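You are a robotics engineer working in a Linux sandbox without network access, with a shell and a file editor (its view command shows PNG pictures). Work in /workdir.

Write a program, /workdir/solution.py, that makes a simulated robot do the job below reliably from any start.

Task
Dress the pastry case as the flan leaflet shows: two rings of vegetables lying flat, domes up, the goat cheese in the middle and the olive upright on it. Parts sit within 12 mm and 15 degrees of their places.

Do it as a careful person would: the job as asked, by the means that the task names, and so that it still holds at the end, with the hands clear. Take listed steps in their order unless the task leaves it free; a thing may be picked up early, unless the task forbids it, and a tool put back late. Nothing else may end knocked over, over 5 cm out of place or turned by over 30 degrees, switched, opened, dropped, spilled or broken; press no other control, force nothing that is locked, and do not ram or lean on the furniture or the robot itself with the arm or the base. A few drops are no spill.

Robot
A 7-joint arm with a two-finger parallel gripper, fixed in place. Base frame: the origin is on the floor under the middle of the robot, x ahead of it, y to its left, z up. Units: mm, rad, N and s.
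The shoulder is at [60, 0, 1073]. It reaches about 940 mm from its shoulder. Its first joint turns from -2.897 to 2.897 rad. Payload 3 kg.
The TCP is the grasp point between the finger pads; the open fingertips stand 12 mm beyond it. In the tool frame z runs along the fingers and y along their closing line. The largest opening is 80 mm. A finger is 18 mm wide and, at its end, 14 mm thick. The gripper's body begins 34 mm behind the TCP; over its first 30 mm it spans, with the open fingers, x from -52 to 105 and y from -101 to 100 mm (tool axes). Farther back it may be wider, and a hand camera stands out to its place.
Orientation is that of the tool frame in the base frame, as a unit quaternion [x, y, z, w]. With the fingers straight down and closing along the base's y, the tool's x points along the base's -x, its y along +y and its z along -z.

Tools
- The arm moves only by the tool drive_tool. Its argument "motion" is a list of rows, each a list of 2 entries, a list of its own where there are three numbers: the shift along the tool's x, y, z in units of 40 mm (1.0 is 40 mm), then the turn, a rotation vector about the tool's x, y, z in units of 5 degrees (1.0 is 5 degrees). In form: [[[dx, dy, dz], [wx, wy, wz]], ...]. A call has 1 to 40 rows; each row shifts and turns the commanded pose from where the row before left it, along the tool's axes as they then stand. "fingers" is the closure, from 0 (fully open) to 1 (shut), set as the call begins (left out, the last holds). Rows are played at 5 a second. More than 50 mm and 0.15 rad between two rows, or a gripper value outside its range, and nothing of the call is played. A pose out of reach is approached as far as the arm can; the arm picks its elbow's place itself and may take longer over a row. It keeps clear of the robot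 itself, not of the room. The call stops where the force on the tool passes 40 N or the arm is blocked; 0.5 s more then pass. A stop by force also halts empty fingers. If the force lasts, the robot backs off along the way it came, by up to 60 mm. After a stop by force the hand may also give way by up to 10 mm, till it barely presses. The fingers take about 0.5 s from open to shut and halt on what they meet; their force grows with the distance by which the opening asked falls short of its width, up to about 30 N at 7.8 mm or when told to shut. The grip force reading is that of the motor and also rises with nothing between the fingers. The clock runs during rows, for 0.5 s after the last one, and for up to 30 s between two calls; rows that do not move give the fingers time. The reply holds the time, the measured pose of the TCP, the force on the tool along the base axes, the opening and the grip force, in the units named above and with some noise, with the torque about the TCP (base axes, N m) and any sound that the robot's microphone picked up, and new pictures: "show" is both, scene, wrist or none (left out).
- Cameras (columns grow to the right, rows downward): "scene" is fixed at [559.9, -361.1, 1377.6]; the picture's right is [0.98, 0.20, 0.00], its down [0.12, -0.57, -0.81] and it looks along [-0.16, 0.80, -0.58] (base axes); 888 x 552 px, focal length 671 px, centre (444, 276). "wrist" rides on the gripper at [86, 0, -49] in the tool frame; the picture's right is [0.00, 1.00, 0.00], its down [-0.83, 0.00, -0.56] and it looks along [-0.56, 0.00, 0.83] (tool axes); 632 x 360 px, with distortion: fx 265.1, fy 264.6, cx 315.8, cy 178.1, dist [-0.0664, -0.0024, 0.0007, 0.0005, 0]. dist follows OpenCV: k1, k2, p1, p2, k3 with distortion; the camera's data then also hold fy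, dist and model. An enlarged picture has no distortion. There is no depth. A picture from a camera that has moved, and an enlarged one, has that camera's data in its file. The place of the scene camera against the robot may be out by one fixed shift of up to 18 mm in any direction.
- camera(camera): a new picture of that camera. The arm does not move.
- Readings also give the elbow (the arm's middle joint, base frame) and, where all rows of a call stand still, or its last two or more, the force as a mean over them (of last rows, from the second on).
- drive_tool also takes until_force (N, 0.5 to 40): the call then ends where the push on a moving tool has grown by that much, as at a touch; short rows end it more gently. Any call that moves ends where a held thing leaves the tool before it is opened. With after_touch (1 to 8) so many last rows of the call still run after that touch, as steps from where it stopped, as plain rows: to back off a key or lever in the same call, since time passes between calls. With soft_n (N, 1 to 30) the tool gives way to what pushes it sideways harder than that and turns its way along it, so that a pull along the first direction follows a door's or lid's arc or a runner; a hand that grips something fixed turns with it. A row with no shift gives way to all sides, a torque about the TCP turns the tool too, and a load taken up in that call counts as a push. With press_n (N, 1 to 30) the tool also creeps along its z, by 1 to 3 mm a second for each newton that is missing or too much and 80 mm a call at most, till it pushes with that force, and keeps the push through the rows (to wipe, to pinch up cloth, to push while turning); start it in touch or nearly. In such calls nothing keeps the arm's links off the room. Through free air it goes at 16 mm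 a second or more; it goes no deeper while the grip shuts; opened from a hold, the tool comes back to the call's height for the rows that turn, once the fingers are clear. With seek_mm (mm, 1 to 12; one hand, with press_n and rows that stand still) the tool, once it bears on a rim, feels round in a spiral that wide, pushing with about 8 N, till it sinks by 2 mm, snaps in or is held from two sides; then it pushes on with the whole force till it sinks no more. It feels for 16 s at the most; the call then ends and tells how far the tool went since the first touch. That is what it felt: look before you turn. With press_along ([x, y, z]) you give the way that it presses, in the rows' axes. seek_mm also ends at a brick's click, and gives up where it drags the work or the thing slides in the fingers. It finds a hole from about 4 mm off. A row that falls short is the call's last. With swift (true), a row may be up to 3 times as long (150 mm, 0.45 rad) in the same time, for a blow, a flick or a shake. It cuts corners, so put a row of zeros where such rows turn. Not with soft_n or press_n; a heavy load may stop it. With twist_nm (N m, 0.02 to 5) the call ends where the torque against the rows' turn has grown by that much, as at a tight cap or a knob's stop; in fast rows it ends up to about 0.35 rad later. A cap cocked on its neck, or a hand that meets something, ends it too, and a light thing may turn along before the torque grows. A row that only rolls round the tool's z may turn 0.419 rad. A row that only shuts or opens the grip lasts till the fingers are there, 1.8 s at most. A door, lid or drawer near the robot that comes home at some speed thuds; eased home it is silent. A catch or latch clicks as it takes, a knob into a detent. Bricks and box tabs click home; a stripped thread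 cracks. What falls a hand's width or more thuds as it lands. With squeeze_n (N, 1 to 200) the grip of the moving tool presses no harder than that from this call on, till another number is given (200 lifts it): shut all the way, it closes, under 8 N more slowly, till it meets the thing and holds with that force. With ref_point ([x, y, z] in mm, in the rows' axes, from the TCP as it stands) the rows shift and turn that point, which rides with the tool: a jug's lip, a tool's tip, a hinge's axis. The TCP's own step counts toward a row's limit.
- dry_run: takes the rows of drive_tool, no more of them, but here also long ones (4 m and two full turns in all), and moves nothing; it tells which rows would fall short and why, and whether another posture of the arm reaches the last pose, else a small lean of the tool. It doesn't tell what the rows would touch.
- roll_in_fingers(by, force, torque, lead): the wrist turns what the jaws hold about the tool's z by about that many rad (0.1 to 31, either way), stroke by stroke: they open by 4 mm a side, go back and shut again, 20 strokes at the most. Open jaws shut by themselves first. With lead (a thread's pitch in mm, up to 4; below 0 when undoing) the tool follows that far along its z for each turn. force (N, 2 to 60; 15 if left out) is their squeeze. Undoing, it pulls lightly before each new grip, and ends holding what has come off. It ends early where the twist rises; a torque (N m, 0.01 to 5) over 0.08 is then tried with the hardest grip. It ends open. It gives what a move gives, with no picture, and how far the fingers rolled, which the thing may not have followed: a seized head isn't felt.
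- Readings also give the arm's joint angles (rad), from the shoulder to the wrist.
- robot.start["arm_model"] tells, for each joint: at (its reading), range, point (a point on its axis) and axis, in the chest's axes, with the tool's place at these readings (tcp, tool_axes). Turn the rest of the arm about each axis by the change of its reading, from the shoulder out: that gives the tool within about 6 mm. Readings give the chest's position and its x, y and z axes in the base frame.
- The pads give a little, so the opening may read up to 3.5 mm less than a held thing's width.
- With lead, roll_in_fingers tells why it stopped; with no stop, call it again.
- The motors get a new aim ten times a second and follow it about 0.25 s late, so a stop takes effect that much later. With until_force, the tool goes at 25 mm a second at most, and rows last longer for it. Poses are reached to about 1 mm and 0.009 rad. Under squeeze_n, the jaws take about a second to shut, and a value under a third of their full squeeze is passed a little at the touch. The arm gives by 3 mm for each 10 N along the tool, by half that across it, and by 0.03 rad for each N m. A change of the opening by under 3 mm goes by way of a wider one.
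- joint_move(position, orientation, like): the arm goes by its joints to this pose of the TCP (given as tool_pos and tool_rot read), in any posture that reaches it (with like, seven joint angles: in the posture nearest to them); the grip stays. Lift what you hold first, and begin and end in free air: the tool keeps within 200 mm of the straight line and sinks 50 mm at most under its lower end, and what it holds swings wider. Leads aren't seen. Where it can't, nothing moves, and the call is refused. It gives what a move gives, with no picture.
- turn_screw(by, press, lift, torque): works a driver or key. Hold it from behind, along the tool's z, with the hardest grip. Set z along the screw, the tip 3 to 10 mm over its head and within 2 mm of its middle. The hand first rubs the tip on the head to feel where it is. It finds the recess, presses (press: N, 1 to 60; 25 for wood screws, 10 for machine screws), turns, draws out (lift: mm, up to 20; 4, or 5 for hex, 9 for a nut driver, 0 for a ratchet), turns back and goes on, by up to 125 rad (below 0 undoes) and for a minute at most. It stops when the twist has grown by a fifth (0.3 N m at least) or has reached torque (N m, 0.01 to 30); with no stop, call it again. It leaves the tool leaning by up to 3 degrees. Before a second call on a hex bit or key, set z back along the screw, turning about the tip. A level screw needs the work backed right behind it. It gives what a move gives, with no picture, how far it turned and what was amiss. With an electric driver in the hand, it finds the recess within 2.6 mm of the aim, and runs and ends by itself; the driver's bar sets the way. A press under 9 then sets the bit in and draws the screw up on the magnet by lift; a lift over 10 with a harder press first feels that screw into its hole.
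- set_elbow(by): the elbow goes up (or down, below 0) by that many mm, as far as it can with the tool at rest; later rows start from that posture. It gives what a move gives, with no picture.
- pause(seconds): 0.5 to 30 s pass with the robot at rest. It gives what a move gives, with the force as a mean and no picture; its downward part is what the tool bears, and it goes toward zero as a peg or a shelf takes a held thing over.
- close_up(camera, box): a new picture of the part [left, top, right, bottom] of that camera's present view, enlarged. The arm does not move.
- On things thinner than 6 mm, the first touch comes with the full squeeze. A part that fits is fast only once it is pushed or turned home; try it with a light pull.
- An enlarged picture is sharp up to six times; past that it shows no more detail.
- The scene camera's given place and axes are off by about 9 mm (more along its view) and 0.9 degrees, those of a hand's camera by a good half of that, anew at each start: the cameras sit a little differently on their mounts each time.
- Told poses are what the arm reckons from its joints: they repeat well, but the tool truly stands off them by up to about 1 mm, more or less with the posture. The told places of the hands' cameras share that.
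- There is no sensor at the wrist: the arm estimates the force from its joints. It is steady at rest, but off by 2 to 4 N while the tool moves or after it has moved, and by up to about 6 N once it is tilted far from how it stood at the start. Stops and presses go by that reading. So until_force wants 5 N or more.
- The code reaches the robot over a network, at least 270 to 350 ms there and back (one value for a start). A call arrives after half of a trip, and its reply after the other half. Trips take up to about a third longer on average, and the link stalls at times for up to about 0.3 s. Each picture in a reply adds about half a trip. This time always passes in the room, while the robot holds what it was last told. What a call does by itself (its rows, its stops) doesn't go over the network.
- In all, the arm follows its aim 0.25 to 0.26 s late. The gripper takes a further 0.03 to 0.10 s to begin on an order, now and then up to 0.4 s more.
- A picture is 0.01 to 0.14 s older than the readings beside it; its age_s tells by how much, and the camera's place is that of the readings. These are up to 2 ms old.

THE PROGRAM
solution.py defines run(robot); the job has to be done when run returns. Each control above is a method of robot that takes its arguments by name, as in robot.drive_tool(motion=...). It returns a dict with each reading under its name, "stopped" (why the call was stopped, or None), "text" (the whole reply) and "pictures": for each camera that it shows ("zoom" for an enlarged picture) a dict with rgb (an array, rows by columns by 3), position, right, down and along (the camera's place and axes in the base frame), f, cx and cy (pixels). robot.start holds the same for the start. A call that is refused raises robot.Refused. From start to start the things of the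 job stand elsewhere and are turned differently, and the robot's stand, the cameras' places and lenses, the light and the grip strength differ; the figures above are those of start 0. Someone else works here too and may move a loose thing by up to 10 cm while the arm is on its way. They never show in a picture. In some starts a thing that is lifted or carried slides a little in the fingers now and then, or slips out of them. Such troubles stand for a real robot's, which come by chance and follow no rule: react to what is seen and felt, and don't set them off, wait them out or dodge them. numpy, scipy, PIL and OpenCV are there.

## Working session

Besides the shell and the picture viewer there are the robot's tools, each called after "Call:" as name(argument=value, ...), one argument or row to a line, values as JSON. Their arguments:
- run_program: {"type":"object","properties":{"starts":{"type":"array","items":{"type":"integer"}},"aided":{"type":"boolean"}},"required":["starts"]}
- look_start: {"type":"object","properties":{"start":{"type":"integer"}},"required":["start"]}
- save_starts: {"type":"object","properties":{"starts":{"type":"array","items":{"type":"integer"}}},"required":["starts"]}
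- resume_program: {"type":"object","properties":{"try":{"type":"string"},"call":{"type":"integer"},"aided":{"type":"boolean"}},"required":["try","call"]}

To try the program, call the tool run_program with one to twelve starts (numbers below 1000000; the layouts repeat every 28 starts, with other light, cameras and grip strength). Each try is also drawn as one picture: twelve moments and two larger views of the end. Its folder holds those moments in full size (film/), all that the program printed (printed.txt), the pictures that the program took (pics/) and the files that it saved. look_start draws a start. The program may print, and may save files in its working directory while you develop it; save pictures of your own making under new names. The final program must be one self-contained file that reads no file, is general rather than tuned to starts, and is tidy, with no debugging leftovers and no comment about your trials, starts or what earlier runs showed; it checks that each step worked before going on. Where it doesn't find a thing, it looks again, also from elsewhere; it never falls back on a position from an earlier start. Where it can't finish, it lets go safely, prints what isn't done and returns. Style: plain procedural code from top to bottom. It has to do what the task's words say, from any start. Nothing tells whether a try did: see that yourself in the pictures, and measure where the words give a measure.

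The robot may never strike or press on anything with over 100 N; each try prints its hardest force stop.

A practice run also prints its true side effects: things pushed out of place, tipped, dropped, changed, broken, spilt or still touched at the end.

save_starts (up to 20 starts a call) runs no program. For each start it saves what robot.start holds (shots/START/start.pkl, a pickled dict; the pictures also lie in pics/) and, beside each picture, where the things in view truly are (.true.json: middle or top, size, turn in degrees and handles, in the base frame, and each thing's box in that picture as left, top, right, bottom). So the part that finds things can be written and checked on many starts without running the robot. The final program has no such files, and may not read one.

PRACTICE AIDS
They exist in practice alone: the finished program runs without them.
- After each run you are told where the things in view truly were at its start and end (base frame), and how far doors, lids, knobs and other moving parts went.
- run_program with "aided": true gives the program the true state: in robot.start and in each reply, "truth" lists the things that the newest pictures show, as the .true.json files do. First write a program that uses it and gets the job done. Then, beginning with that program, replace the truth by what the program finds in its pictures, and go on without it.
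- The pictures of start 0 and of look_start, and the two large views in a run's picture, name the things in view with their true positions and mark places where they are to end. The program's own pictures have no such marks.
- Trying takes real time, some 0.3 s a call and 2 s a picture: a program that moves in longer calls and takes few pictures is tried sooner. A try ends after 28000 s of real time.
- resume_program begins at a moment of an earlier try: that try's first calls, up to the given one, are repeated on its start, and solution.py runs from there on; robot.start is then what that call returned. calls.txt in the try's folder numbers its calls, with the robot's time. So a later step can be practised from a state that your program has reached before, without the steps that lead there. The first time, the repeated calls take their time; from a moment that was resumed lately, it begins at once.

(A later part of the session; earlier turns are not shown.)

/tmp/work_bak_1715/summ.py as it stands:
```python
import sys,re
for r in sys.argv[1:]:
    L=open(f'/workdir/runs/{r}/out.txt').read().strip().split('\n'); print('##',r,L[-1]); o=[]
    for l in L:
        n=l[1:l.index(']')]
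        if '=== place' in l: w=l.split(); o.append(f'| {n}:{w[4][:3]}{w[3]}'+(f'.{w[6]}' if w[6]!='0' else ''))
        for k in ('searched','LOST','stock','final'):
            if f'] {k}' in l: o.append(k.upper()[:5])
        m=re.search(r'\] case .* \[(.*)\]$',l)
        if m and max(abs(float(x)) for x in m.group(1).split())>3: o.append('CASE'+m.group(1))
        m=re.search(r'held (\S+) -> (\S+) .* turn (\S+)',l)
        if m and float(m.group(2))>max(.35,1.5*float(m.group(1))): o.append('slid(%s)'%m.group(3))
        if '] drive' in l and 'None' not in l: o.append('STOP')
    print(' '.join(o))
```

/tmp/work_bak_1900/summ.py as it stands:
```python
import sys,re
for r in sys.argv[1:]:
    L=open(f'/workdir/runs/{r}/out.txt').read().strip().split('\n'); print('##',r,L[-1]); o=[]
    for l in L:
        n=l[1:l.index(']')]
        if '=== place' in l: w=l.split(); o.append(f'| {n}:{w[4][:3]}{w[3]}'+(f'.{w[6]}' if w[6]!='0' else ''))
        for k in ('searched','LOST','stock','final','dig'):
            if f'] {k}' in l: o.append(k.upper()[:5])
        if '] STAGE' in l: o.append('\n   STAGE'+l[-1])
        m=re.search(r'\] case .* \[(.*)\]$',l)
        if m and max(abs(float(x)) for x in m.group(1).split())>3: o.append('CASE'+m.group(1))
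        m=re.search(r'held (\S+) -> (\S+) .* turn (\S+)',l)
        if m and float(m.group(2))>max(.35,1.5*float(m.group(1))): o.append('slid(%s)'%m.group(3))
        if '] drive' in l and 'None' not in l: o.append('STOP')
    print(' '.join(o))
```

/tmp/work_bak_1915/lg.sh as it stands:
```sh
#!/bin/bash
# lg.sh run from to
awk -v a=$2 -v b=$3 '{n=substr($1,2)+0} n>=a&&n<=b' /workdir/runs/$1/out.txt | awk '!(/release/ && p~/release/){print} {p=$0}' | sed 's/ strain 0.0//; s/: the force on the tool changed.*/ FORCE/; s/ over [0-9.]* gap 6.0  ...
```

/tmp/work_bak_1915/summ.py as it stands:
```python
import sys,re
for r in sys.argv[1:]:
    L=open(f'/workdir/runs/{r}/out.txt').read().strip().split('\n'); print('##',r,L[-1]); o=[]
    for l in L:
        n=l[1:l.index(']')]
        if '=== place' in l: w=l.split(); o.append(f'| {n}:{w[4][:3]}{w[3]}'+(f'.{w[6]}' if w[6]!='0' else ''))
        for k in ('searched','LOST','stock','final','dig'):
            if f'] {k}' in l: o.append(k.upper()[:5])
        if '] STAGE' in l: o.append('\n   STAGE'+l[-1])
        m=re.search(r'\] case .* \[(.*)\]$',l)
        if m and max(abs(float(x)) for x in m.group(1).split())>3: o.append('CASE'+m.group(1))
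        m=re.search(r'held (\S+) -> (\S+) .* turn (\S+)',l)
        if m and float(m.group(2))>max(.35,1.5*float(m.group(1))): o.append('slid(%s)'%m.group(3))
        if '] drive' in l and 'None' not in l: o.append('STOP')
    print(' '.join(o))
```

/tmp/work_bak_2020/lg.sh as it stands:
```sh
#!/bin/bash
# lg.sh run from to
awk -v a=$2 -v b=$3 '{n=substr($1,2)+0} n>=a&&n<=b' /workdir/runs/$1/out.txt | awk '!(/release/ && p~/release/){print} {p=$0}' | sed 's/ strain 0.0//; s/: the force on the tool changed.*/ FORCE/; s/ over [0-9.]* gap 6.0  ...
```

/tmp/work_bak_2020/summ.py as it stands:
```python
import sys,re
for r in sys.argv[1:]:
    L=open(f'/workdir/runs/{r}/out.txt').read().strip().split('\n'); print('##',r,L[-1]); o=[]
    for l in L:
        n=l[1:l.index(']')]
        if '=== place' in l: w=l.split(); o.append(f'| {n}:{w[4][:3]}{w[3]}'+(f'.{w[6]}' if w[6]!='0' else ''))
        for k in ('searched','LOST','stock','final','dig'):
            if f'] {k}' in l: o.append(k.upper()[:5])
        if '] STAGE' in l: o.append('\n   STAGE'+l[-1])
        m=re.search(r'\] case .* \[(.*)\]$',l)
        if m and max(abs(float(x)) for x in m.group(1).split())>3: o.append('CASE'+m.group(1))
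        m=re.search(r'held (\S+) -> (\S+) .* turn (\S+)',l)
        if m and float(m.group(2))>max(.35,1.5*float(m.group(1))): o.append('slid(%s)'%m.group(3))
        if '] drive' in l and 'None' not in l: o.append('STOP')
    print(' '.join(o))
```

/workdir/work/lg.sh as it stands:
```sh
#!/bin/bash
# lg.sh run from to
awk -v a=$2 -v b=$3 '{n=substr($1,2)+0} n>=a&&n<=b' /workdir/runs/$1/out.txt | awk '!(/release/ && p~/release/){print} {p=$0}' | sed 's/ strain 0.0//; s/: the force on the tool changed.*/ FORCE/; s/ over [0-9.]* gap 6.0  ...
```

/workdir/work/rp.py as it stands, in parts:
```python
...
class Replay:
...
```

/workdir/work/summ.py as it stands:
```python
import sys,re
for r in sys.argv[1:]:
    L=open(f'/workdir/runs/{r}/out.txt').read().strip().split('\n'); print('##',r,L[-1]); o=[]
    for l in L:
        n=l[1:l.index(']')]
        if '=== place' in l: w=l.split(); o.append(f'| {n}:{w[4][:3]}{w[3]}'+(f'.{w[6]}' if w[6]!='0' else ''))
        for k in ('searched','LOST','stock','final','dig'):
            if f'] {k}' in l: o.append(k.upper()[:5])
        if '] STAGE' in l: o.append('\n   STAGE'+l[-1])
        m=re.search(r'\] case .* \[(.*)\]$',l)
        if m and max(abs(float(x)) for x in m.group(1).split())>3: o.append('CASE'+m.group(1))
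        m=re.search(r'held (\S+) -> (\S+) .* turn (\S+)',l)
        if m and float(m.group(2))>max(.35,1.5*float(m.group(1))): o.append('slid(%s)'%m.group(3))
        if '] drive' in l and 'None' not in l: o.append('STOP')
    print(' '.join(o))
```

Call:
run_program(
  starts=[141,142,143,145,146,147,148,149,150,151,152,153],
)

```text
start 141: the program ran to its end; ended at 1689 s after 723 calls; force stops 0; side effects: none; picture: runs/020_start141/film.png
truly, at the start (base frame, mm): pastry case middle [403.0, 488.0, 775.0], turned -45.0 degrees; tomato half middle [152.0, 487.0, 768.0], turned 114.0 degrees; courgette round middle [117.0, 609.0, 770.0], turned 93.0 degrees; aubergine round middle [531.0, 223.0, 770.0], turned -162.0 degrees; tomato half middle [183.0, 556.0, 772.0], turned 116.0 degrees; courgette round middle [179.0, 668.0, 770.0], turned -82.0 degrees; aubergine round middle [322.0, 320.0, 766.0], turned -156.0 degrees; tomato half middle [282.0, 654.0, 772.0], turned 155.0 degrees; courgette round middle [494.0, 660.0, 758.0], turned -21.0 degrees; aubergine round middle [588.0, 109.0, 770.0], turned 32.0 degrees; tomato half middle [550.0, 601.0, 766.0], turned 3.0 degrees; courgette round middle [441.0, 705.0, 765.0], turned -22.0 degrees; aubergine round middle [625.0, 380.0, 770.0], turned -63.0 degrees; onion round middle [721.0, 303.0, 770.0], turned 57.0 degrees; mushroom cap middle [51.0, 589.0, 766.0], turned -49.0 degrees; onion round middle [665.0, 497.0, 758.0], turned -23.0 degrees
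truly, at the end (base frame, mm): pastry case middle [403.0, 488.0, 775.0], turned -45.0 degrees; tomato half middle [335.0, 421.0, 781.0], turned 104.0 degrees; courgette round middle [377.0, 395.0, 779.0], turned 21.0 degrees; aubergine round middle [315.0, 463.0, 779.0], turned -13.0 degrees; tomato half middle [335.0, 555.0, 781.0], turned 71.0 degrees; courgette round middle [310.0, 511.0, 779.0], turned -4.0 degrees; aubergine round middle [378.0, 574.0, 779.0], turned 128.0 degrees; tomato half middle [470.0, 556.0, 781.0], turned -132.0 degrees; courgette round middle [497.0, 462.0, 779.0], turned -48.0 degrees; aubergine round middle [428.0, 401.0, 779.0], turned -31.0 degrees; tomato half middle [470.0, 419.0, 781.0], turned -67.0 degrees; courgette round middle [428.0, 580.0, 779.0], turned -156.0 degrees; aubergine round middle [489.0, 512.0, 779.0], turned 5.0 degrees; onion round middle [419.0, 439.0, 779.0], turned 143.0 degrees; mushroom cap middle [366.0, 450.0, 780.0], turned -58.0 degrees; onion round middle [441.0, 522.0, 779.0], turned -56.0 degrees
The flan is dressed.

start 142: the program ran to its end; ended at 1180 s after 517 calls; force stops 0; side effects: none; picture: runs/020_start142/film.png
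truly, at the start (base frame, mm): pastry case middle [509.0, 382.0, 775.0], turned -45.0 degrees; tomato half middle [291.0, 448.0, 772.0], turned 141.0 degrees; courgette round middle [224.0, 503.0, 770.0], turned 93.0 degrees; aubergine round middle [766.0, 407.0, 758.0], turned 143.0 degrees; tomato half middle [555.0, 612.0, 760.0], turned -17.0 degrees; courgette round middle [239.0, 401.0, 765.0], turned 67.0 degrees; aubergine round middle [608.0, 180.0, 770.0], turned 123.0 degrees; tomato half middle [399.0, 559.0, 772.0], turned 86.0 degrees; courgette round middle [335.0, 615.0, 770.0], turned -22.0 degrees; aubergine round middle [827.0, 122.0, 770.0], turned 33.0 degrees; tomato half middle [449.0, 605.0, 772.0], turned -38.0 degrees; courgette round middle [384.0, 656.0, 770.0], turned 136.0 degrees; aubergine round middle [689.0, 472.0, 758.0], turned -131.0 degrees; onion round middle [684.0, 54.0, 770.0], turned -19.0 degrees; mushroom cap middle [290.0, 352.0, 766.0], turned -41.0 degrees; onion round middle [568.0, 73.0, 765.0], turned -141.0 degrees
truly, at the end (base frame, mm): pastry case middle [509.0, 382.0, 775.0], turned -45.0 degrees; tomato half middle [440.0, 316.0, 781.0], turned -6.0 degrees; courgette round middle [416.0, 403.0, 779.0], turned 171.0 degrees; aubergine round middle [597.0, 405.0, 779.0], turned 97.0 degrees; tomato half middle [577.0, 313.0, 781.0], turned 35.0 degrees; courgette round middle [603.0, 357.0, 779.0], turned 24.0 degrees; aubergine round middle [423.0, 356.0, 779.0], turned 146.0 degrees; tomato half middle [441.0, 449.0, 781.0], turned 132.0 degrees; courgette round middle [488.0, 286.0, 779.0], turned -93.0 degrees; aubergine round middle [530.0, 293.0, 779.0], turned 178.0 degrees; tomato half middle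 [578.0, 449.0, 781.0], turned -83.0 degrees; courgette round middle [532.0, 473.0, 779.0], turned -147.0 degrees; aubergine round middle [488.0, 470.0, 779.0], turned -121.0 degrees; onion round middle [523.0, 330.0, 779.0], turned 43.0 degrees; mushroom cap middle [494.0, 428.0, 780.0], turned -13.0 degrees; onion round middle [460.0, 395.0, 779.0], turned 175.0 degrees
The flan is dressed.

start 143: the program ran to its end; ended at 1681 s after 694 calls; force stops 0; side effects: none; picture: runs/020_start143/film.png
truly, at the start (base frame, mm): pastry case middle [438.0, 382.0, 775.0], turned -45.0 degrees; tomato half middle [220.0, 448.0, 772.0], turned 141.0 degrees; courgette round middle [153.0, 503.0, 770.0], turned 93.0 degrees; aubergine round middle [540.0, 230.0, 770.0], turned 5.0 degrees; tomato half middle [273.0, 498.0, 772.0], turned 39.0 degrees; courgette round middle [214.0, 562.0, 770.0], turned -82.0 degrees; aubergine round middle [636.0, 327.0, 770.0], turned 52.0 degrees; tomato half middle [436.0, 630.0, 769.0], turned -86.0 degrees; courgette round middle [264.0, 615.0, 770.0], turned -22.0 degrees; aubergine round middle [747.0, 65.0, 766.0], turned -76.0 degrees; tomato half middle [529.0, 574.0, 760.0], turned -22.0 degrees; courgette round middle [175.0, 396.0, 766.0], turned 98.0 degrees; aubergine round middle [803.0, 216.0, 770.0], turned -173.0 degrees; onion round middle [672.0, 175.0, 770.0], turned 114.0 degrees; mushroom cap middle [103.0, 559.0, 771.0], turned -117.0 degrees; onion round middle [523.0, 156.0, 770.0], turned 46.0 degrees
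truly, at the end (base frame, mm): pastry case middle [438.0, 382.0, 775.0], turned -45.0 degrees; tomato half middle [371.0, 315.0, 781.0], turned 56.0 degrees; courgette round middle [415.0, 290.0, 779.0], turned 170.0 degrees; aubergine round middle [413.0, 469.0, 779.0], turned -107.0 degrees; tomato half middle [372.0, 453.0, 781.0], turned -165.0 degrees; courgette round middle [344.0, 404.0, 779.0], turned 176.0 degrees; aubergine round middle [524.0, 407.0, 779.0], turned 29.0 degrees; tomato half middle [506.0, 452.0, 781.0], turned -87.0 degrees; courgette round middle [460.0, 476.0, 779.0], turned 55.0 degrees; aubergine round middle [461.0, 293.0, 779.0], turned -64.0 degrees; tomato half middle [507.0, 315.0, 781.0], turned -75.0 degrees; courgette round middle [529.0, 361.0, 779.0], turned 56.0 degrees; aubergine round middle [353.0, 357.0, 779.0], turned 172.0 degrees; onion round middle [388.0, 397.0, 779.0], turned 130.0 degrees; mushroom cap middle [402.0, 346.0, 780.0], turned -51.0 degrees; onion round middle [475.0, 420.0, 779.0], turned 72.0 degrees
The flan is dressed.

start 145: the program ran to its end; ended at 1424 s after 615 calls; force stops 0; side effects: none; picture: runs/020_start145/film.png
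truly, at the start (base frame, mm): pastry case middle [403.0, 417.0, 775.0], turned -45.0 degrees; tomato half middle [185.0, 484.0, 772.0], turned 141.0 degrees; courgette round middle [117.0, 538.0, 770.0], turned 93.0 degrees; aubergine round middle [582.0, 265.0, 770.0], turned 34.0 degrees; tomato half middle [237.0, 533.0, 772.0], turned 39.0 degrees; courgette round middle [179.0, 597.0, 770.0], turned -82.0 degrees; aubergine round middle [639.0, 387.0, 770.0], turned -111.0 degrees; tomato half middle [282.0, 583.0, 772.0], turned 155.0 degrees; courgette round middle [342.0, 652.0, 770.0], turned 80.0 degrees; aubergine round middle [735.0, 202.0, 770.0], turned -46.0 degrees; tomato half middle [494.0, 589.0, 766.0], turned -48.0 degrees; courgette round middle [424.0, 669.0, 758.0], turned 151.0 degrees; aubergine round middle [562.0, 518.0, 764.0], turned 7.0 degrees; onion round middle [542.0, 103.0, 770.0], turned 174.0 degrees; mushroom cap middle [201.0, 370.0, 766.0], turned -20.0 degrees; onion round middle [686.0, 161.0, 770.0], turned 56.0 degrees
truly, at the end (base frame, mm): pastry case middle [403.0, 417.0, 775.0], turned -45.0 degrees; tomato half middle [335.0, 349.0, 781.0], turned 96.0 degrees; courgette round middle [378.0, 324.0, 779.0], turned 163.0 degrees; aubergine round middle [317.0, 391.0, 779.0], turned 109.0 degrees; tomato half middle [334.0, 485.0, 781.0], turned 92.0 degrees; courgette round middle [310.0, 439.0, 779.0], turned 167.0 degrees; aubergine round middle [492.0, 437.0, 779.0], turned -116.0 degrees; tomato half middle [471.0, 485.0, 781.0], turned 105.0 degrees; courgette round middle [425.0, 509.0, 779.0], turned 157.0 degrees; aubergine round middle [428.0, 330.0, 779.0], turned -118.0 degrees; tomato half middle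 [470.0, 349.0, 781.0], turned 19.0 degrees; courgette round middle [494.0, 394.0, 779.0], turned 93.0 degrees; aubergine round middle [379.0, 503.0, 779.0], turned -87.0 degrees; onion round middle [354.0, 429.0, 779.0], turned 139.0 degrees; mushroom cap middle [454.0, 401.0, 780.0], turned -73.0 degrees; onion round middle [417.0, 368.0, 779.0], turned 145.0 degrees
The flan is dressed.

start 146: the program ran to its end; ended at 1272 s after 550 calls; force stops 0; side effects: none; picture: runs/020_start146/film.png
truly, at the start (base frame, mm): pastry case middle [509.0, 453.0, 775.0], turned -45.0 degrees; tomato half middle [232.0, 483.0, 769.0], turned -129.0 degrees; courgette round middle [224.0, 574.0, 770.0], turned 93.0 degrees; aubergine round middle [617.0, 280.0, 770.0], turned -114.0 degrees; tomato half middle [355.0, 552.0, 772.0], turned 163.0 degrees; courgette round middle [511.0, 732.0, 758.0], turned 118.0 degrees; aubergine round middle [433.0, 277.0, 766.0], turned -160.0 degrees; tomato half middle [410.0, 618.0, 772.0], turned -165.0 degrees; courgette round middle [335.0, 685.0, 770.0], turned -22.0 degrees; aubergine round middle [738.0, 496.0, 758.0], turned 2.0 degrees; tomato half middle [449.0, 676.0, 772.0], turned -38.0 degrees; courgette round middle [384.0, 727.0, 770.0], turned 136.0 degrees; aubergine round middle [669.0, 551.0, 765.0], turned 125.0 degrees; onion round middle [816.0, 398.0, 765.0], turned 134.0 degrees; mushroom cap middle [174.0, 630.0, 771.0], turned -117.0 degrees; onion round middle [734.0, 81.0, 770.0], turned -48.0 degrees
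truly, at the end (base frame, mm): pastry case middle [509.0, 453.0, 775.0], turned -45.0 degrees; tomato half middle [441.0, 383.0, 781.0], turned -126.0 degrees; courgette round middle [418.0, 474.0, 779.0], turned -9.0 degrees; aubergine round middle [531.0, 363.0, 779.0], turned 135.0 degrees; tomato half middle [578.0, 384.0, 781.0], turned 171.0 degrees; courgette round middle [600.0, 428.0, 779.0], turned 60.0 degrees; aubergine round middle [424.0, 425.0, 779.0], turned -146.0 degrees; tomato half middle [578.0, 520.0, 781.0], turned 150.0 degrees; courgette round middle [488.0, 357.0, 779.0], turned -40.0 degrees; aubergine round middle [489.0, 540.0, 779.0], turned 125.0 degrees; tomato half middle [442.0, 520.0, 781.0], turned 8.0 degrees; courgette round middle [533.0, 542.0, 779.0], turned 3.0 degrees; aubergine round middle [596.0, 476.0, 779.0], turned 65.0 degrees; onion round middle [550.0, 480.0, 779.0], turned 113.0 degrees; mushroom cap middle [475.0, 413.0, 780.0], turned -34.0 degrees; onion round middle [524.0, 402.0, 779.0], turned -56.0 degrees
The flan is dressed.

start 147: the program ran to its end; ended at 1273 s after 557 calls; force stops 0; side effects: none; picture: runs/020_start147/film.png
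truly, at the start (base frame, mm): pastry case middle [297.0, 453.0, 775.0], turned -45.0 degrees; tomato half middle [27.0, 478.0, 769.0], turned -30.0 degrees; courgette round middle [11.0, 574.0, 770.0], turned 93.0 degrees; aubergine round middle [437.0, 164.0, 770.0], turned -136.0 degrees; tomato half middle [131.0, 568.0, 772.0], turned 39.0 degrees; courgette round middle [73.0, 632.0, 770.0], turned -82.0 degrees; aubergine round middle [564.0, 435.0, 766.0], turned 56.0 degrees; tomato half middle [201.0, 612.0, 772.0], turned -9.0 degrees; courgette round middle [123.0, 685.0, 770.0], turned -22.0 degrees; aubergine round middle [604.0, 257.0, 770.0], turned -17.0 degrees; tomato half middle [237.0, 676.0, 772.0], turned -38.0 degrees; courgette round middle [319.0, 686.0, 765.0], turned -55.0 degrees; aubergine round middle [501.0, 216.0, 770.0], turned -96.0 degrees; onion round middle [455.0, 88.0, 770.0], turned -18.0 degrees; mushroom cap middle [-38.0, 630.0, 771.0], turned -117.0 degrees; onion round middle [334.0, 190.0, 770.0], turned 2.0 degrees
truly, at the end (base frame, mm): pastry case middle [297.0, 453.0, 775.0], turned -45.0 degrees; tomato half middle [230.0, 384.0, 781.0], turned -30.0 degrees; courgette round middle [274.0, 361.0, 779.0], turned 21.0 degrees; aubergine round middle [210.0, 432.0, 779.0], turned 25.0 degrees; tomato half middle [231.0, 520.0, 781.0], turned 85.0 degrees; courgette round middle [207.0, 476.0, 779.0], turned -4.0 degrees; aubergine round middle [385.0, 477.0, 779.0], turned 71.0 degrees; tomato half middle [366.0, 385.0, 781.0], turned 21.0 degrees; courgette round middle [323.0, 548.0, 779.0], turned -102.0 degrees; aubergine round middle [322.0, 366.0, 779.0], turned -40.0 degrees; tomato half middle [366.0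, 521.0, 781.0], turned -83.0 degrees; courgette round middle [389.0, 429.0, 779.0], turned -84.0 degrees; aubergine round middle [274.0, 538.0, 779.0], turned -110.0 degrees; onion round middle [311.0, 404.0, 779.0], turned -20.0 degrees; mushroom cap middle [263.0, 414.0, 780.0], turned -42.0 degrees; onion round middle [335.0, 489.0, 779.0], turned 52.0 degrees
The flan is dressed.

start 148: the program ran to its end; ended at 1261 s after 555 calls; force stops 0; side effects: none; picture: runs/020_start148/film.png
truly, at the start (base frame, mm): pastry case middle [291.0, 532.0, 775.0], turned -45.0 degrees; tomato half middle [16.0, 553.0, 768.0], turned 147.0 degrees; courgette round middle [5.0, 651.0, 770.0], turned 93.0 degrees; aubergine round middle [469.0, 160.0, 770.0], turned 27.0 degrees; tomato half middle [63.0, 511.0, 769.0], turned 135.0 degrees; courgette round middle [109.0, 646.0, 770.0], turned -116.0 degrees; aubergine round middle [577.0, 508.0, 764.0], turned -165.0 degrees; tomato half middle [235.0, 770.0, 772.0], turned -33.0 degrees; courgette round middle [116.0, 764.0, 770.0], turned -22.0 degrees; aubergine round middle [401.0, 221.0, 770.0], turned 40.0 degrees; tomato half middle [440.0, 645.0, 760.0], turned 27.0 degrees; courgette round middle [164.0, 805.0, 770.0], turned 136.0 degrees; aubergine round middle [669.0, 417.0, 758.0], turned -42.0 degrees; onion round middle [545.0, 365.0, 770.0], turned -99.0 degrees; mushroom cap middle [-130.0, 698.0, 765.0], turned -115.0 degrees; onion round middle [381.0, 368.0, 770.0], turned 133.0 degrees
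truly, at the end (base frame, mm): pastry case middle [291.0, 532.0, 775.0], turned -45.0 degrees; tomato half middle [224.0, 462.0, 781.0], turned 149.0 degrees; courgette round middle [200.0, 555.0, 779.0], turned 171.0 degrees; aubergine round middle [207.0, 507.0, 779.0], turned -79.0 degrees; tomato half middle [225.0, 598.0, 781.0], turned 177.0 degrees; courgette round middle [384.0, 510.0, 779.0], turned -173.0 degrees; aubergine round middle [381.0, 554.0, 779.0], turned -153.0 degrees; tomato half middle [360.0, 599.0, 781.0], turned -56.0 degrees; courgette round middle [270.0, 440.0, 779.0], turned -94.0 degrees; aubergine round middle [267.0, 618.0, 779.0], turned -147.0 degrees; tomato half middle [361.0, 464.0, 781.0], turned 91.0 degrees; courgette round middle [314.0, 623.0, 779.0], turned 155.0 degrees; aubergine round middle [317.0, 444.0, 779.0], turned 50.0 degrees; onion round middle [305.0, 485.0, 779.0], turned -103.0 degrees; mushroom cap middle [252.0, 493.0, 780.0], turned -148.0 degrees; onion round middle [329.0, 569.0, 779.0], turned -133.0 degrees
The flan is dressed.

start 149: the program ran to its end; ended at 1130 s after 508 calls; force stops 1, the hardest at 40 N; side effects: none; picture: runs/020_start149/film.png
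truly, at the start (base frame, mm): pastry case middle [368.0, 382.0, 775.0], turned -45.0 degrees; tomato half middle [139.0, 424.0, 772.0], turned 33.0 degrees; courgette round middle [82.0, 503.0, 770.0], turned 93.0 degrees; aubergine round middle [532.0, 170.0, 770.0], turned -122.0 degrees; tomato half middle [213.0, 490.0, 772.0], turned 102.0 degrees; courgette round middle [143.0, 562.0, 770.0], turned -82.0 degrees; aubergine round middle [605.0, 212.0, 770.0], turned -101.0 degrees; tomato half middle [278.0, 547.0, 772.0], turned -77.0 degrees; courgette round middle [194.0, 615.0, 770.0], turned -22.0 degrees; aubergine round middle [599.0, 67.0, 770.0], turned -61.0 degrees; tomato half middle [308.0, 605.0, 772.0], turned -38.0 degrees; courgette round middle [344.0, 654.0, 766.0], turned -142.0 degrees; aubergine round middle [523.0, 485.0, 765.0], turned -61.0 degrees; onion round middle [677.0, 260.0, 770.0], turned 119.0 degrees; mushroom cap middle [32.0, 559.0, 771.0], turned -117.0 degrees; onion round middle [647.0, 151.0, 770.0], turned 146.0 degrees
truly, at the end (base frame, mm): pastry case middle [368.0, 382.0, 775.0], turned -45.0 degrees; tomato half middle [300.0, 314.0, 781.0], turned -12.0 degrees; courgette round middle [345.0, 292.0, 779.0], turned 159.0 degrees; aubergine round middle [347.0, 472.0, 779.0], turned -52.0 degrees; tomato half middle [302.0, 456.0, 781.0], turned -92.0 degrees; courgette round middle [273.0, 402.0, 779.0], turned 176.0 degrees; aubergine round middle [279.0, 361.0, 779.0], turned -174.0 degrees; tomato half middle [435.0, 315.0, 781.0], turned -47.0 degrees; courgette round middle [390.0, 475.0, 779.0], turned 56.0 degrees; aubergine round middle [388.0, 294.0, 779.0], turned 46.0 degrees; tomato half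 middle [437.0, 450.0, 781.0], turned -80.0 degrees; courgette round middle [461.0, 360.0, 779.0], turned -177.0 degrees; aubergine round middle [455.0, 408.0, 779.0], turned -46.0 degrees; onion round middle [317.0, 396.0, 779.0], turned -174.0 degrees; mushroom cap middle [331.0, 347.0, 780.0], turned -61.0 degrees; onion round middle [381.0, 335.0, 779.0], turned 143.0 degrees
The flan is dressed.

start 150: the program ran to its end; ended at 1124 s after 513 calls; force stops 0; side effects: none; picture: runs/020_start150/film.png
truly, at the start (base frame, mm): pastry case middle [438.0, 453.0, 775.0], turned -45.0 degrees; tomato half middle [194.0, 491.0, 772.0], turned -2.0 degrees; courgette round middle [153.0, 574.0, 770.0], turned 93.0 degrees; aubergine round middle [769.0, 183.0, 770.0], turned 88.0 degrees; tomato half middle [267.0, 540.0, 772.0], turned -62.0 degrees; courgette round middle [214.0, 632.0, 770.0], turned -82.0 degrees; aubergine round middle [730.0, 264.0, 770.0], turned 169.0 degrees; tomato half middle [301.0, 610.0, 772.0], turned 44.0 degrees; courgette round middle [264.0, 685.0, 770.0], turned -22.0 degrees; aubergine round middle [544.0, 284.0, 770.0], turned -141.0 degrees; tomato half middle [503.0, 670.0, 760.0], turned 106.0 degrees; courgette round middle [414.0, 734.0, 765.0], turned -8.0 degrees; aubergine round middle [701.0, 375.0, 770.0], turned -83.0 degrees; onion round middle [540.0, 98.0, 765.0], turned 165.0 degrees; mushroom cap middle [103.0, 630.0, 771.0], turned -117.0 degrees; onion round middle [640.0, 76.0, 770.0], turned -79.0 degrees
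truly, at the end (base frame, mm): pastry case middle [440.0, 452.0, 775.0], turned -45.0 degrees; tomato half middle [371.0, 384.0, 781.0], turned 75.0 degrees; courgette round middle [417.0, 360.0, 779.0], turned 21.0 degrees; aubergine round middle [465.0, 365.0, 779.0], turned -167.0 degrees; tomato half middle [510.0, 384.0, 781.0], turned 13.0 degrees; courgette round middle [349.0, 476.0, 779.0], turned -4.0 degrees; aubergine round middle [353.0, 427.0, 779.0], turned 154.0 degrees; tomato half middle [372.0, 521.0, 781.0], turned -1.0 degrees; courgette round middle [464.0, 545.0, 779.0], turned -102.0 degrees; aubergine round middle [529.0, 472.0, 779.0], turned -169.0 degrees; tomato half middle [508.0, 523.0, 781.0], turned 105.0 degrees; courgette round middle [533.0, 429.0, 779.0], turned -38.0 degrees; aubergine round middle [415.0, 539.0, 779.0], turned -91.0 degrees; onion round middle [477.0, 489.0, 779.0], turned 143.0 degrees; mushroom cap middle [406.0, 414.0, 780.0], turned 170.0 degrees; onion round middle [454.0, 404.0, 779.0], turned -46.0 degrees
The flan is dressed.

start 151: the program ran to its end; ended at 1103 s after 491 calls; force stops 0; side effects: none; picture: runs/020_start151/film.png
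truly, at the start (base frame, mm): pastry case middle [509.0, 382.0, 775.0], turned -45.0 degrees; tomato half middle [291.0, 448.0, 772.0], turned 141.0 degrees; courgette round middle [224.0, 503.0, 770.0], turned 93.0 degrees; aubergine round middle [746.0, 325.0, 770.0], turned -42.0 degrees; tomato half middle [344.0, 498.0, 772.0], turned 39.0 degrees; courgette round middle [285.0, 562.0, 770.0], turned -82.0 degrees; aubergine round middle [666.0, 198.0, 770.0], turned -92.0 degrees; tomato half middle [388.0, 548.0, 772.0], turned 155.0 degrees; courgette round middle [335.0, 615.0, 770.0], turned -22.0 degrees; aubergine round middle [578.0, 93.0, 770.0], turned 9.0 degrees; tomato half middle [667.0, 473.0, 768.0], turned -127.0 degrees; courgette round middle [478.0, 639.0, 770.0], turned 175.0 degrees; aubergine round middle [800.0, 122.0, 770.0], turned 157.0 degrees; onion round middle [831.0, 175.0, 770.0], turned -124.0 degrees; onion round middle [760.0, 8.0, 765.0], turned 175.0 degrees; mushroom cap middle [225.0, 614.0, 771.0], turned 40.0 degrees
truly, at the end (base frame, mm): pastry case middle [509.0, 382.0, 775.0], turned -45.0 degrees; tomato half middle [441.0, 315.0, 781.0], turned 96.0 degrees; courgette round middle [487.0, 290.0, 779.0], turned 21.0 degrees; aubergine round middle [596.0, 407.0, 779.0], turned -64.0 degrees; tomato half middle [443.0, 450.0, 781.0], turned 84.0 degrees; courgette round middle [417.0, 407.0, 779.0], turned -8.0 degrees; aubergine round middle [485.0, 469.0, 779.0], turned 168.0 degrees; tomato half middle [578.0, 450.0, 781.0], turned 58.0 degrees; courgette round middle [532.0, 474.0, 779.0], turned 56.0 degrees; aubergine round middle [423.0, 357.0, 779.0], turned -14.0 degrees; tomato half middle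 [577.0, 314.0, 781.0], turned 176.0 degrees; courgette round middle [602.0, 359.0, 779.0], turned 110.0 degrees; aubergine round middle [529.0, 294.0, 779.0], turned 2.0 degrees; onion round middle [458.0, 401.0, 779.0], turned -106.0 degrees; mushroom cap middle [474.0, 346.0, 780.0], turned -34.0 degrees; onion round middle [524.0, 333.0, 779.0], turned 139.0 degrees
The flan is dressed.

start 152: the program ran to its end; ended at 999 s after 433 calls; force stops 0; side effects: none; picture: runs/020_start152/film.png
truly, at the start (base frame, mm): pastry case middle [368.0, 453.0, 775.0], turned -45.0 degrees; tomato half middle [128.0, 442.0, 768.0], turned -150.0 degrees; courgette round middle [82.0, 574.0, 770.0], turned 93.0 degrees; aubergine round middle [600.0, 218.0, 770.0], turned 116.0 degrees; tomato half middle [216.0, 590.0, 772.0], turned 66.0 degrees; courgette round middle [143.0, 632.0, 770.0], turned -82.0 degrees; aubergine round middle [615.0, 472.0, 758.0], turned -149.0 degrees; tomato half middle [317.0, 653.0, 772.0], turned 49.0 degrees; courgette round middle [194.0, 685.0, 770.0], turned -22.0 degrees; aubergine round middle [369.0, 200.0, 766.0], turned -136.0 degrees; tomato half middle [544.0, 557.0, 760.0], turned 63.0 degrees; courgette round middle [368.0, 728.0, 758.0], turned -86.0 degrees; aubergine round middle [679.0, 257.0, 770.0], turned 52.0 degrees; onion round middle [541.0, 374.0, 770.0], turned -93.0 degrees; mushroom cap middle [32.0, 630.0, 771.0], turned -117.0 degrees; onion round middle [549.0, 135.0, 770.0], turned 134.0 degrees
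truly, at the end (base frame, mm): pastry case middle [368.0, 453.0, 775.0], turned -45.0 degrees; tomato half middle [299.0, 385.0, 781.0], turned -147.0 degrees; courgette round middle [344.0, 362.0, 779.0], turned 163.0 degrees; aubergine round middle [278.0, 431.0, 779.0], turned 172.0 degrees; tomato half middle [299.0, 521.0, 781.0], turned 111.0 degrees; courgette round middle [272.0, 477.0, 779.0], turned 179.0 degrees; aubergine round middle [454.0, 477.0, 779.0], turned -67.0 degrees; tomato half middle [435.0, 520.0, 781.0], turned 4.0 degrees; courgette round middle [390.0, 546.0, 779.0], turned 56.0 degrees; aubergine round middle [343.0, 539.0, 779.0], turned 143.0 degrees; tomato half middle [435.0, 385.0, 781.0], turned 108.0 degrees; courgette round middle [459.0, 430.0, 779.0], turned -144.0 degrees; aubergine round middle [389.0, 364.0, 779.0], turned 129.0 degrees; onion round middle [405.0, 489.0, 779.0], turned -36.0 degrees; mushroom cap middle [329.0, 415.0, 780.0], turned -162.0 degrees; onion round middle [380.0, 405.0, 779.0], turned 179.0 degrees
The flan is dressed.

start 153: the program ran to its end; ended at 1186 s after 514 calls; force stops 0; side effects: none; picture: runs/020_start153/film.png
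truly, at the start (base frame, mm): pastry case middle [438.0, 453.0, 775.0], turned -45.0 degrees; tomato half middle [185.0, 479.0, 772.0], turned 52.0 degrees; courgette round middle [153.0, 574.0, 770.0], turned 93.0 degrees; aubergine round middle [747.0, 194.0, 770.0], turned -120.0 degrees; tomato half middle [230.0, 540.0, 772.0], turned 51.0 degrees; courgette round middle [377.0, 685.0, 770.0], turned 107.0 degrees; aubergine round middle [723.0, 441.0, 758.0], turned -139.0 degrees; tomato half middle [317.0, 618.0, 772.0], turned 155.0 degrees; courgette round middle [264.0, 685.0, 770.0], turned -22.0 degrees; aubergine round middle [630.0, 313.0, 770.0], turned 40.0 degrees; tomato half middle [508.0, 653.0, 760.0], turned -7.0 degrees; courgette round middle [313.0, 727.0, 770.0], turned 136.0 degrees; aubergine round middle [812.0, 311.0, 770.0], turned 143.0 degrees; onion round middle [624.0, 100.0, 770.0], turned 15.0 degrees; mushroom cap middle [103.0, 630.0, 771.0], turned -117.0 degrees; onion round middle [460.0, 183.0, 766.0], turned 49.0 degrees
truly, at the end (base frame, mm): pastry case middle [439.0, 454.0, 775.0], turned -45.0 degrees; tomato half middle [370.0, 387.0, 781.0], turned -8.0 degrees; courgette round middle [347.0, 478.0, 779.0], turned 170.0 degrees; aubergine round middle [353.0, 428.0, 779.0], turned -105.0 degrees; tomato half middle [370.0, 523.0, 781.0], turned 1.0 degrees; courgette round middle [532.0, 431.0, 779.0], turned -138.0 degrees; aubergine round middle [413.0, 541.0, 779.0], turned -19.0 degrees; tomato half middle [507.0, 522.0, 781.0], turned -130.0 degrees; courgette round middle [413.0, 363.0, 779.0], turned -94.0 degrees; aubergine round middle [525.0, 478.0, 779.0], turned 32.0 degrees; tomato half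 middle [506.0, 387.0, 781.0], turned -60.0 degrees; courgette round middle [462.0, 547.0, 779.0], turned 64.0 degrees; aubergine round middle [463.0, 367.0, 779.0], turned 30.0 degrees; onion round middle [450.0, 406.0, 779.0], turned 57.0 degrees; mushroom cap middle [403.0, 418.0, 780.0], turned -42.0 degrees; onion round middle [388.0, 467.0, 779.0], turned 35.0 degrees
The flan is dressed.
```

```bash
cd /workdir/work; python summ.py $(cd ../runs; ls -d 020*) | sed -E 's/\| [0-9]+:[a-z]{3}[0-9]+ (slid\(-?[0-9]\) )*(\|)/|/g; s/\| [0-9]+:[a-z]{3}[0-9]+ (slid\(-?[0-9]\) )*(\|)/|/g;s/\| [0-9]+:[a-z]{3}[0-9]+ (slid\(-?[0-9]\) )*(\|)/|/g;s/\| [0-9]+:[a-z]{3}[0-9]+ (slid\(-?[0-9]\) )*(\|)/|/g;s/\| [0-9]+:[a-z]{3}[0-9]+ (slid\(-?[0-9]\) )*(\|)/|/g'; ls ../runs/020_start149 ../runs/020_start149/film; python - <<'E'
import cv2,glob,numpy as np
print(cv2.imread('/workdir/runs/020_start149/film.png').shape)
E
```

```text
## 020_start141 [723] cpu 414.63716055500004
STOCK STOP STOCK | 248:aub11 LOST SEARC | 269:aub11.1 | 403:che18 STOP slid(-13) LOST SEARC | 426:che18.1 STOCK | 447:che18.2 STOP LOST SEARC | 470:che18.3 STOCK | 491:che18.4 | 513:oli19 FINAL 
   STAGE0 SEARC | 569:oli19.1 DIG STOP LOST SEARC DIG slid(1) | 649:oli19.2 slid(-0) | 673:oli19.3 STOCK | 694:oli19.4 slid(0) FINAL
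## 020_start142 [517] cpu 280.465986994
STOCK STOP STOCK | 210:aub8.1 | 362:mus16 slid(-15) | 420:oli19 FINAL 
   STAGE2 slid(-10) SEARC | 470:tom3 slid(11) | 490:tom3.1 FINAL
## 020_start143 [694] cpu 490.875834755
STOCK STOP STOCK | 102:tom3 STOP LOST SEARC | 123:tom3.1 slid(8) | 337:oni14.1 slid(-3) | 431:oli19 slid(0) FINAL 
   STAGE0 SEARC | 485:oli19.1 DIG STOP LOST SEARC DIG STOP LOST SEARC DIG DIG | 619:oli19.2 STOP LOST SEARC | 642:oli19.3 STOCK | 663:oli19.4 FINAL
## 020_start145 [615] cpu 339.847672842
STOCK STOP STOCK | 158:cou6 LOST SEARC | 179:cou6.1 | 233:aub8.1 slid(-0) | 291:aub11 STOP LOST SEARC | 310:aub11.1 | 464:oli19 STOP LOST SEARC | 485:oli19.1 STOP LOST SEARC | 510:oli19.2 FINAL 
   STAGE3 SEARC | 584:oli19 FINAL
## 020_start146 [550] cpu 303.963822314
STOCK STOP STOCK | 174:cou7 STOP LOST SEARC | 193:cou7.1 | 453:oli19.1 | 473:oli19.2 FINAL 
   STAGE2 SEARC | 523:cou4 FINAL
## 020_start147 [557] cpu 300.746411277
STOCK STOP STOCK | 102:tom3 LOST SEARC | 122:tom3.1 slid(-7) | 420:oli19 FINAL 
   STAGE1 SEARC SEARC | 506:oli19.1 | 526:oli19.2 slid(-0) FINAL
## 020_start148 [555] cpu 279.267084012
STOCK STOP STOCK | 434:oli19.1 FINAL 
   STAGE1 SEARC SEARC | 524:oli19.1 FINAL
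## 020_start149 [508] cpu 262.741848733
STOCK STOP STOCK | 196:aub8 STOP | 408:oli19 STOP LOST SEARC | 433:oli19.1 slid(0) FINAL 
   STAGE2 SEARC | 481:tom2 FINAL
## 020_start150 [513] cpu 239.76450227
STOCK STOP STOCK | 400:oli19 FINAL 
   STAGE1 SEARC | 476:oli19.1 slid(0) FINAL
## 020_start151 [491] cpu 237.316927239
STOCK STOP STOCK | 330:mus15.1 | 410:oli19 FINAL 
   STAGE1 SEARC | 462:oli19 FINAL
## 020_start152 [433] cpu 246.00688758599998
STOCK STOP STOCK | 394:oli19 FINAL 
   STAGE3 FINAL
## 020_start153 [514] cpu 283.136420965
STOCK STOP STOCK | 52:tom0.1 | 106:tom3 STOP LOST SEARC | 125:tom3.1 | 291:aub11.1 | 439:oli19 FINAL 
   STAGE2 SEARC | 487:mus16 FINAL
../runs/020_start149:
calls.txt
film
film.png
jobs.pkl
log.pkl
out.txt
pics
printed.txt
solution.py

../runs/020_start149/film:
00_0s.png
01_40s.png
02_63s.png
03_145s.png
04_210s.png
05_260s.png
06_371s.png
07_458s.png
08_631s.png
09_866s.png
10_965s.png
11_1130s.png
(1000, 1280, 3)
```

```bash
cd /workdir/work && ./lg.sh 020_start149 196 216 | grep -v "] case"; ./lg.sh 020_start149 408 433 | grep -v "] case"; python - <<'E'
from rp import *
R=Replay('020_start149')
for i,(n,k,r) in enumerate(R.log):
    if r.get('stopped'): print(i+1,n,{a:b for a,b in k.items() if a!='motion'},r['stopped'][:200],r['force'],r['tool_pos'])
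E
echo; ./lg.sh 020_start141 248 269 | grep -v "] case";  ./lg.sh 020_start141 403 470 | grep -v "] case"; echo; ./lg.sh 020_start145 158 179 | grep -v "] case"; echo; ./lg.sh 020_start147 102 122 | grep -v "] case"
```

```text
[196] in case 1 | 20
[196] === place 8 aubergine try 0 clock 440.6
[196] grip aub(523,485,765.4|18|0.90) cost -4.5 yaw 45 lean 19
[198] grip aub(523,485,765.4|18|0.90) cost -5.9 yaw 45 lean 19
[200] grip aub(523,486,765.4|19|0.87) cost -6.3 yaw 45 lean 19
[204] shut 38.4 5.3 [-0.7, -1.9, 0.4]
[206] held 0.66 -> 0.79 [-0.4  0.  11.2] [ 0.7 -0.   0.2] turn 1
[206] release cost -6.2 gap 2.2 room 3.0 miss 6.0 lift 0.0 flat 0 slant 0 yaw 60 lean 0
[208] held 0.51 -> 0.52 [-0.4  0.  11.2] [ 0.8 -0.   0.8] turn 3
[209] drive 8 [ 1.2  0.4 -0.2] stopped in row 8 FORCE
[209] down [ 1.2  0.4 -0.2] [0.7, -2.9, 0.7] 38.4
[214] in case 1 | 20
[214] === place 9 aubergine try 0 clock 478.1
[214] grip aub(532,171,771.2|0|0.81) cost -4.8 yaw 60 lean 0
[216] grip aub(532,171,771.2|0|0.81) cost -6.0 yaw 75 lean 0
[408] in case 2 | 20
[408] === place 19 olive try 0 clock 895.6
[408] grip oli(673,104,772.7|0|0.91) cost -4.8 yaw 128 lean 0
[412] grip oli(674,105,772.7|0|0.94) cost -6.2 yaw 112 lean 0
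[414] grip oli(674,105,772.7|0|0.91) cost -6.3 yaw 112 lean 0
[418] shut 16.3 4.3 [-0.7, -1.3, 1.0]
[420] held 0.54 -> 0.69 [-0.7  0.   7.6] [ 0.4 -0.   0.5] turn -0
[420] release cost -12.3 gap 5.0 room 3.0 miss 0.0 lift 0.0 flat 0 slant 0 yaw 110 lean 0
[421] drive 12 [ 43.6 -39.8   0.1] stopped in row 11: the held thing left the tool; the commanded pose is now the measured one
[421] LOST OR MISSED [411.7 342.3 818.4] 0.4
[422] drive 3 [ 1.4 -1.4 -0.6] None
[427] in case 2 | 19
[433] searched [411.7 342.3 771.7] che(368,381,779.7|0|1.43) mus(331,348,780.7|0|0.97) cou(390,476,780.2|0|0.94) mus(417,371,780.7|0|0.96) mus(355,434
[433] === place 19 olive try 1 clock 950.2
[433] grip oli(548,219,772.7|0|0.91) cost -4.8 yaw 135 lean 0
[433] grip oli(548,219,772.7|0|0.91) cost -4.8 yaw 135 lean 0
43 drive_tool {'until_force': 7.0} stopped in row 21: the force on the tool passed its limit at 40 N (the readings are from after the stop); the commanded pose is now the measured one [-0.7, -0.3, 0.7] [147.2, 500.0, 774.3]
209 drive_tool {'until_force': 7.0} stopped in row 8: the force on the tool changed by as much as was asked; the commanded pose now lies on the row's line, as far along as the tool got [0.7, -2.9, 0.7] [455.6, 407.2, 792.2]
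421 drive_tool {} stopped in row 11: the held thing left the tool; the commanded pose is now the measured one [1.1, -1.1, 0.3] [411.7, 342.3, 818.4]

[248] in case 1 | 20
[248] === place 11 aubergine try 0 clock 588.9
[248] grip aub(588,109,771.7|0|0.80) cost -4.8 yaw 150 lean 0
[249] drive 11 [ 0.8 -1.3 -1.7] None
[250] grip aub(588,109,771.7|0|0.80) cost -6.0 yaw 135 lean 0
[252] grip aub(588,108,771.7|0|0.95) cost -6.3 yaw 135 lean 0
[256] shut 0.0 31.2 [-1.0, -1.0, 0.3]
[259] LOST OR MISSED [587.6 108.  825.1] 79.6
[263] in case 1 | 20
[269] searched [587.6 108.  763.2] che(730,197,768.5|30|1.41) oli(662,186,773.2|0|0.94) oni(589,257,771.7|0|0.88) aub(526,175,771.7|0|0.80) 20
[269] === place 11 aubergine try 1 clock 642.4
[269] grip aub(526,175,771.7|0|0.80) cost -4.8 yaw 135 lean 0
[269] grip aub(526,175,771.7|0|0.80) cost -4.8 yaw 135 lean 0
[403] in case 1 | 20
[403] === place 18 cheese try 0 clock 935.9
[403] grip che(730,197,768.5|30|1.41) cost -4.3 yaw -46 lean 30
[407] grip che(731,197,767.9|30|1.49) cost -5.7 yaw -46 lean 31
[409] grip che(731,197,768.4|30|1.41) cost -6.1 yaw -45 lean 31 strain 0.1
[413] shut 39.0 3.3 [1.9, -3.7, -0.1]
[414] drive 5 [ 0.1 -0.4 -1.3] stopped in row 5: the held thing left the tool; the commanded pose is now the measured one
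[415] held 0.03 -> 0.48 [ 0.3 -0.  12.9] [ 3.6 -0.   5.4] turn -13
[415] release cost -9.9 gap 4.9 room 3.0 miss 0.0 lift 0.0 flat 13 slant 6 yaw 160 lean 7
[416] LOST OR MISSED [396.8 489.7 831. ] 0.0
[420] in case 1 | 19
[426] searched [396.8 489.7 772.2] mus(366,450,781.2|0|0.98) tom(469,556,782.7|0|0.97) tom(335,555,782.7|0|0.97) aub(378,574,780.7|0|0.89) cou(428,580
[426] === place 18 cheese try 1 clock 996.4
[429] in case 1 | 19
[447] stock aub(489,512,780.7|0|0.83) aub(378,573,780.7|0|0.82) aub(314,462,780.7|0|0.81) aub(428,401,780.7|0|0.80) che(731,197,768.0|29|1.24) cou(377
[447] === place 18 cheese try 2 clock 1032.0
[447] grip che(731,197,768.0|29|1.24) cost -4.5 yaw -46 lean 29
[447] grip che(731,197,768.0|29|1.24) cost -4.5 yaw -46 lean 29
[451] grip che(731,197,768.4|30|1.51) cost -5.8 yaw -46 lean 30
[453] grip che(731,197,768.3|30|1.41) cost -6.2 yaw -45 lean 30
[457] shut 38.6 5.0 [0.2, -2.7, 0.6]
[459] held 0.79 -> 0.92 [ 1.1  0.  11.7] [ 0.1  0.  -1. ] turn 2
[459] release cost -6.7 gap 2.6 room 3.0 miss 5.7 lift 0.0 flat -0 slant 0 yaw 105 lean 0
[460] drive 23 [ 147.5 -128.8    0.6] stopped in row 14: the held thing left the tool; the commanded pose is now the measured one
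[460] LOST OR MISSED [546.1 355.8 825.5] 22.2
[464] in case 1 | 19
[470] searched [546.1 355.8 763.2] oni(441,522,780.7|0|0.85) mus(448,473,781.2|0|0.97) cou(377,395,780.7|0|0.94) tom(470,419,782.7|0|0.97) cou(496,462
[470] === place 18 cheese try 3 clock 1090.6

[158] in case 1 | 20
[158] === place 6 courgette try 0 clock 360.5
[158] grip cou(177,596,771.2|0|0.94) cost -4.8 yaw 97 lean 0
[160] grip cou(177,596,771.2|0|0.94) cost -6.0 yaw 112 lean 0
[162] grip cou(178,596,771.2|0|0.96) cost -6.3 yaw 112 lean 0
[166] shut 0.0 17.1 [0.6, -0.5, 0.0]
[169] LOST OR MISSED [178.4 596.5 825.7] 80.0
[173] in case 1 | 20
[174] drive 17 [-2.  -0.5  0.8] None
[179] searched [178.4 596.5 762.7] tom(333,483,782.2|0|0.94) mus(172,697,771.7|0|0.97) cou(117,537,771.2|0|0.94) cou(243,644,771.2|0|0.92) mus(124,444
[179] === place 6 courgette try 1 clock 408.9
[179] grip cou(243,644,771.2|0|0.92) cost -4.8 yaw 135 lean 0
[179] grip cou(243,644,771.2|0|0.92) cost -4.8 yaw 135 lean 0

[102] in case 1 | 20
[102] === place 3 tomato try 0 clock 236.7
[102] grip tom(28,478,770.3|29|0.91) cost -3.9 yaw 36 lean 29
[104] grip tom(28,478,770.3|29|0.91) cost -5.4 yaw 36 lean 29
[106] grip tom(28,478,770.7|35|0.80) cost -5.1 yaw 50 lean 28
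[109] drive 8 [-2.4 -4.3 10.1] None
[112] LOST OR MISSED [ 23.4 472.  827.7] 79.7
[116] in case 1 | 20
[122] searched [ 23.4 472.  750.6] mus(-37,631,771.5|0|0.97) cou(74,633,771.1|0|0.94) cou(13,574,771.1|0|0.94) tom(28,478,770.6|29|0.88) 20
[122] === place 3 tomato try 1 clock 279.4
[122] grip tom(28,478,770.6|29|0.88) cost -3.9 yaw 215 lean 30
[122] grip tom(28,478,770.6|29|0.88) cost -3.9 yaw 215 lean 30
```

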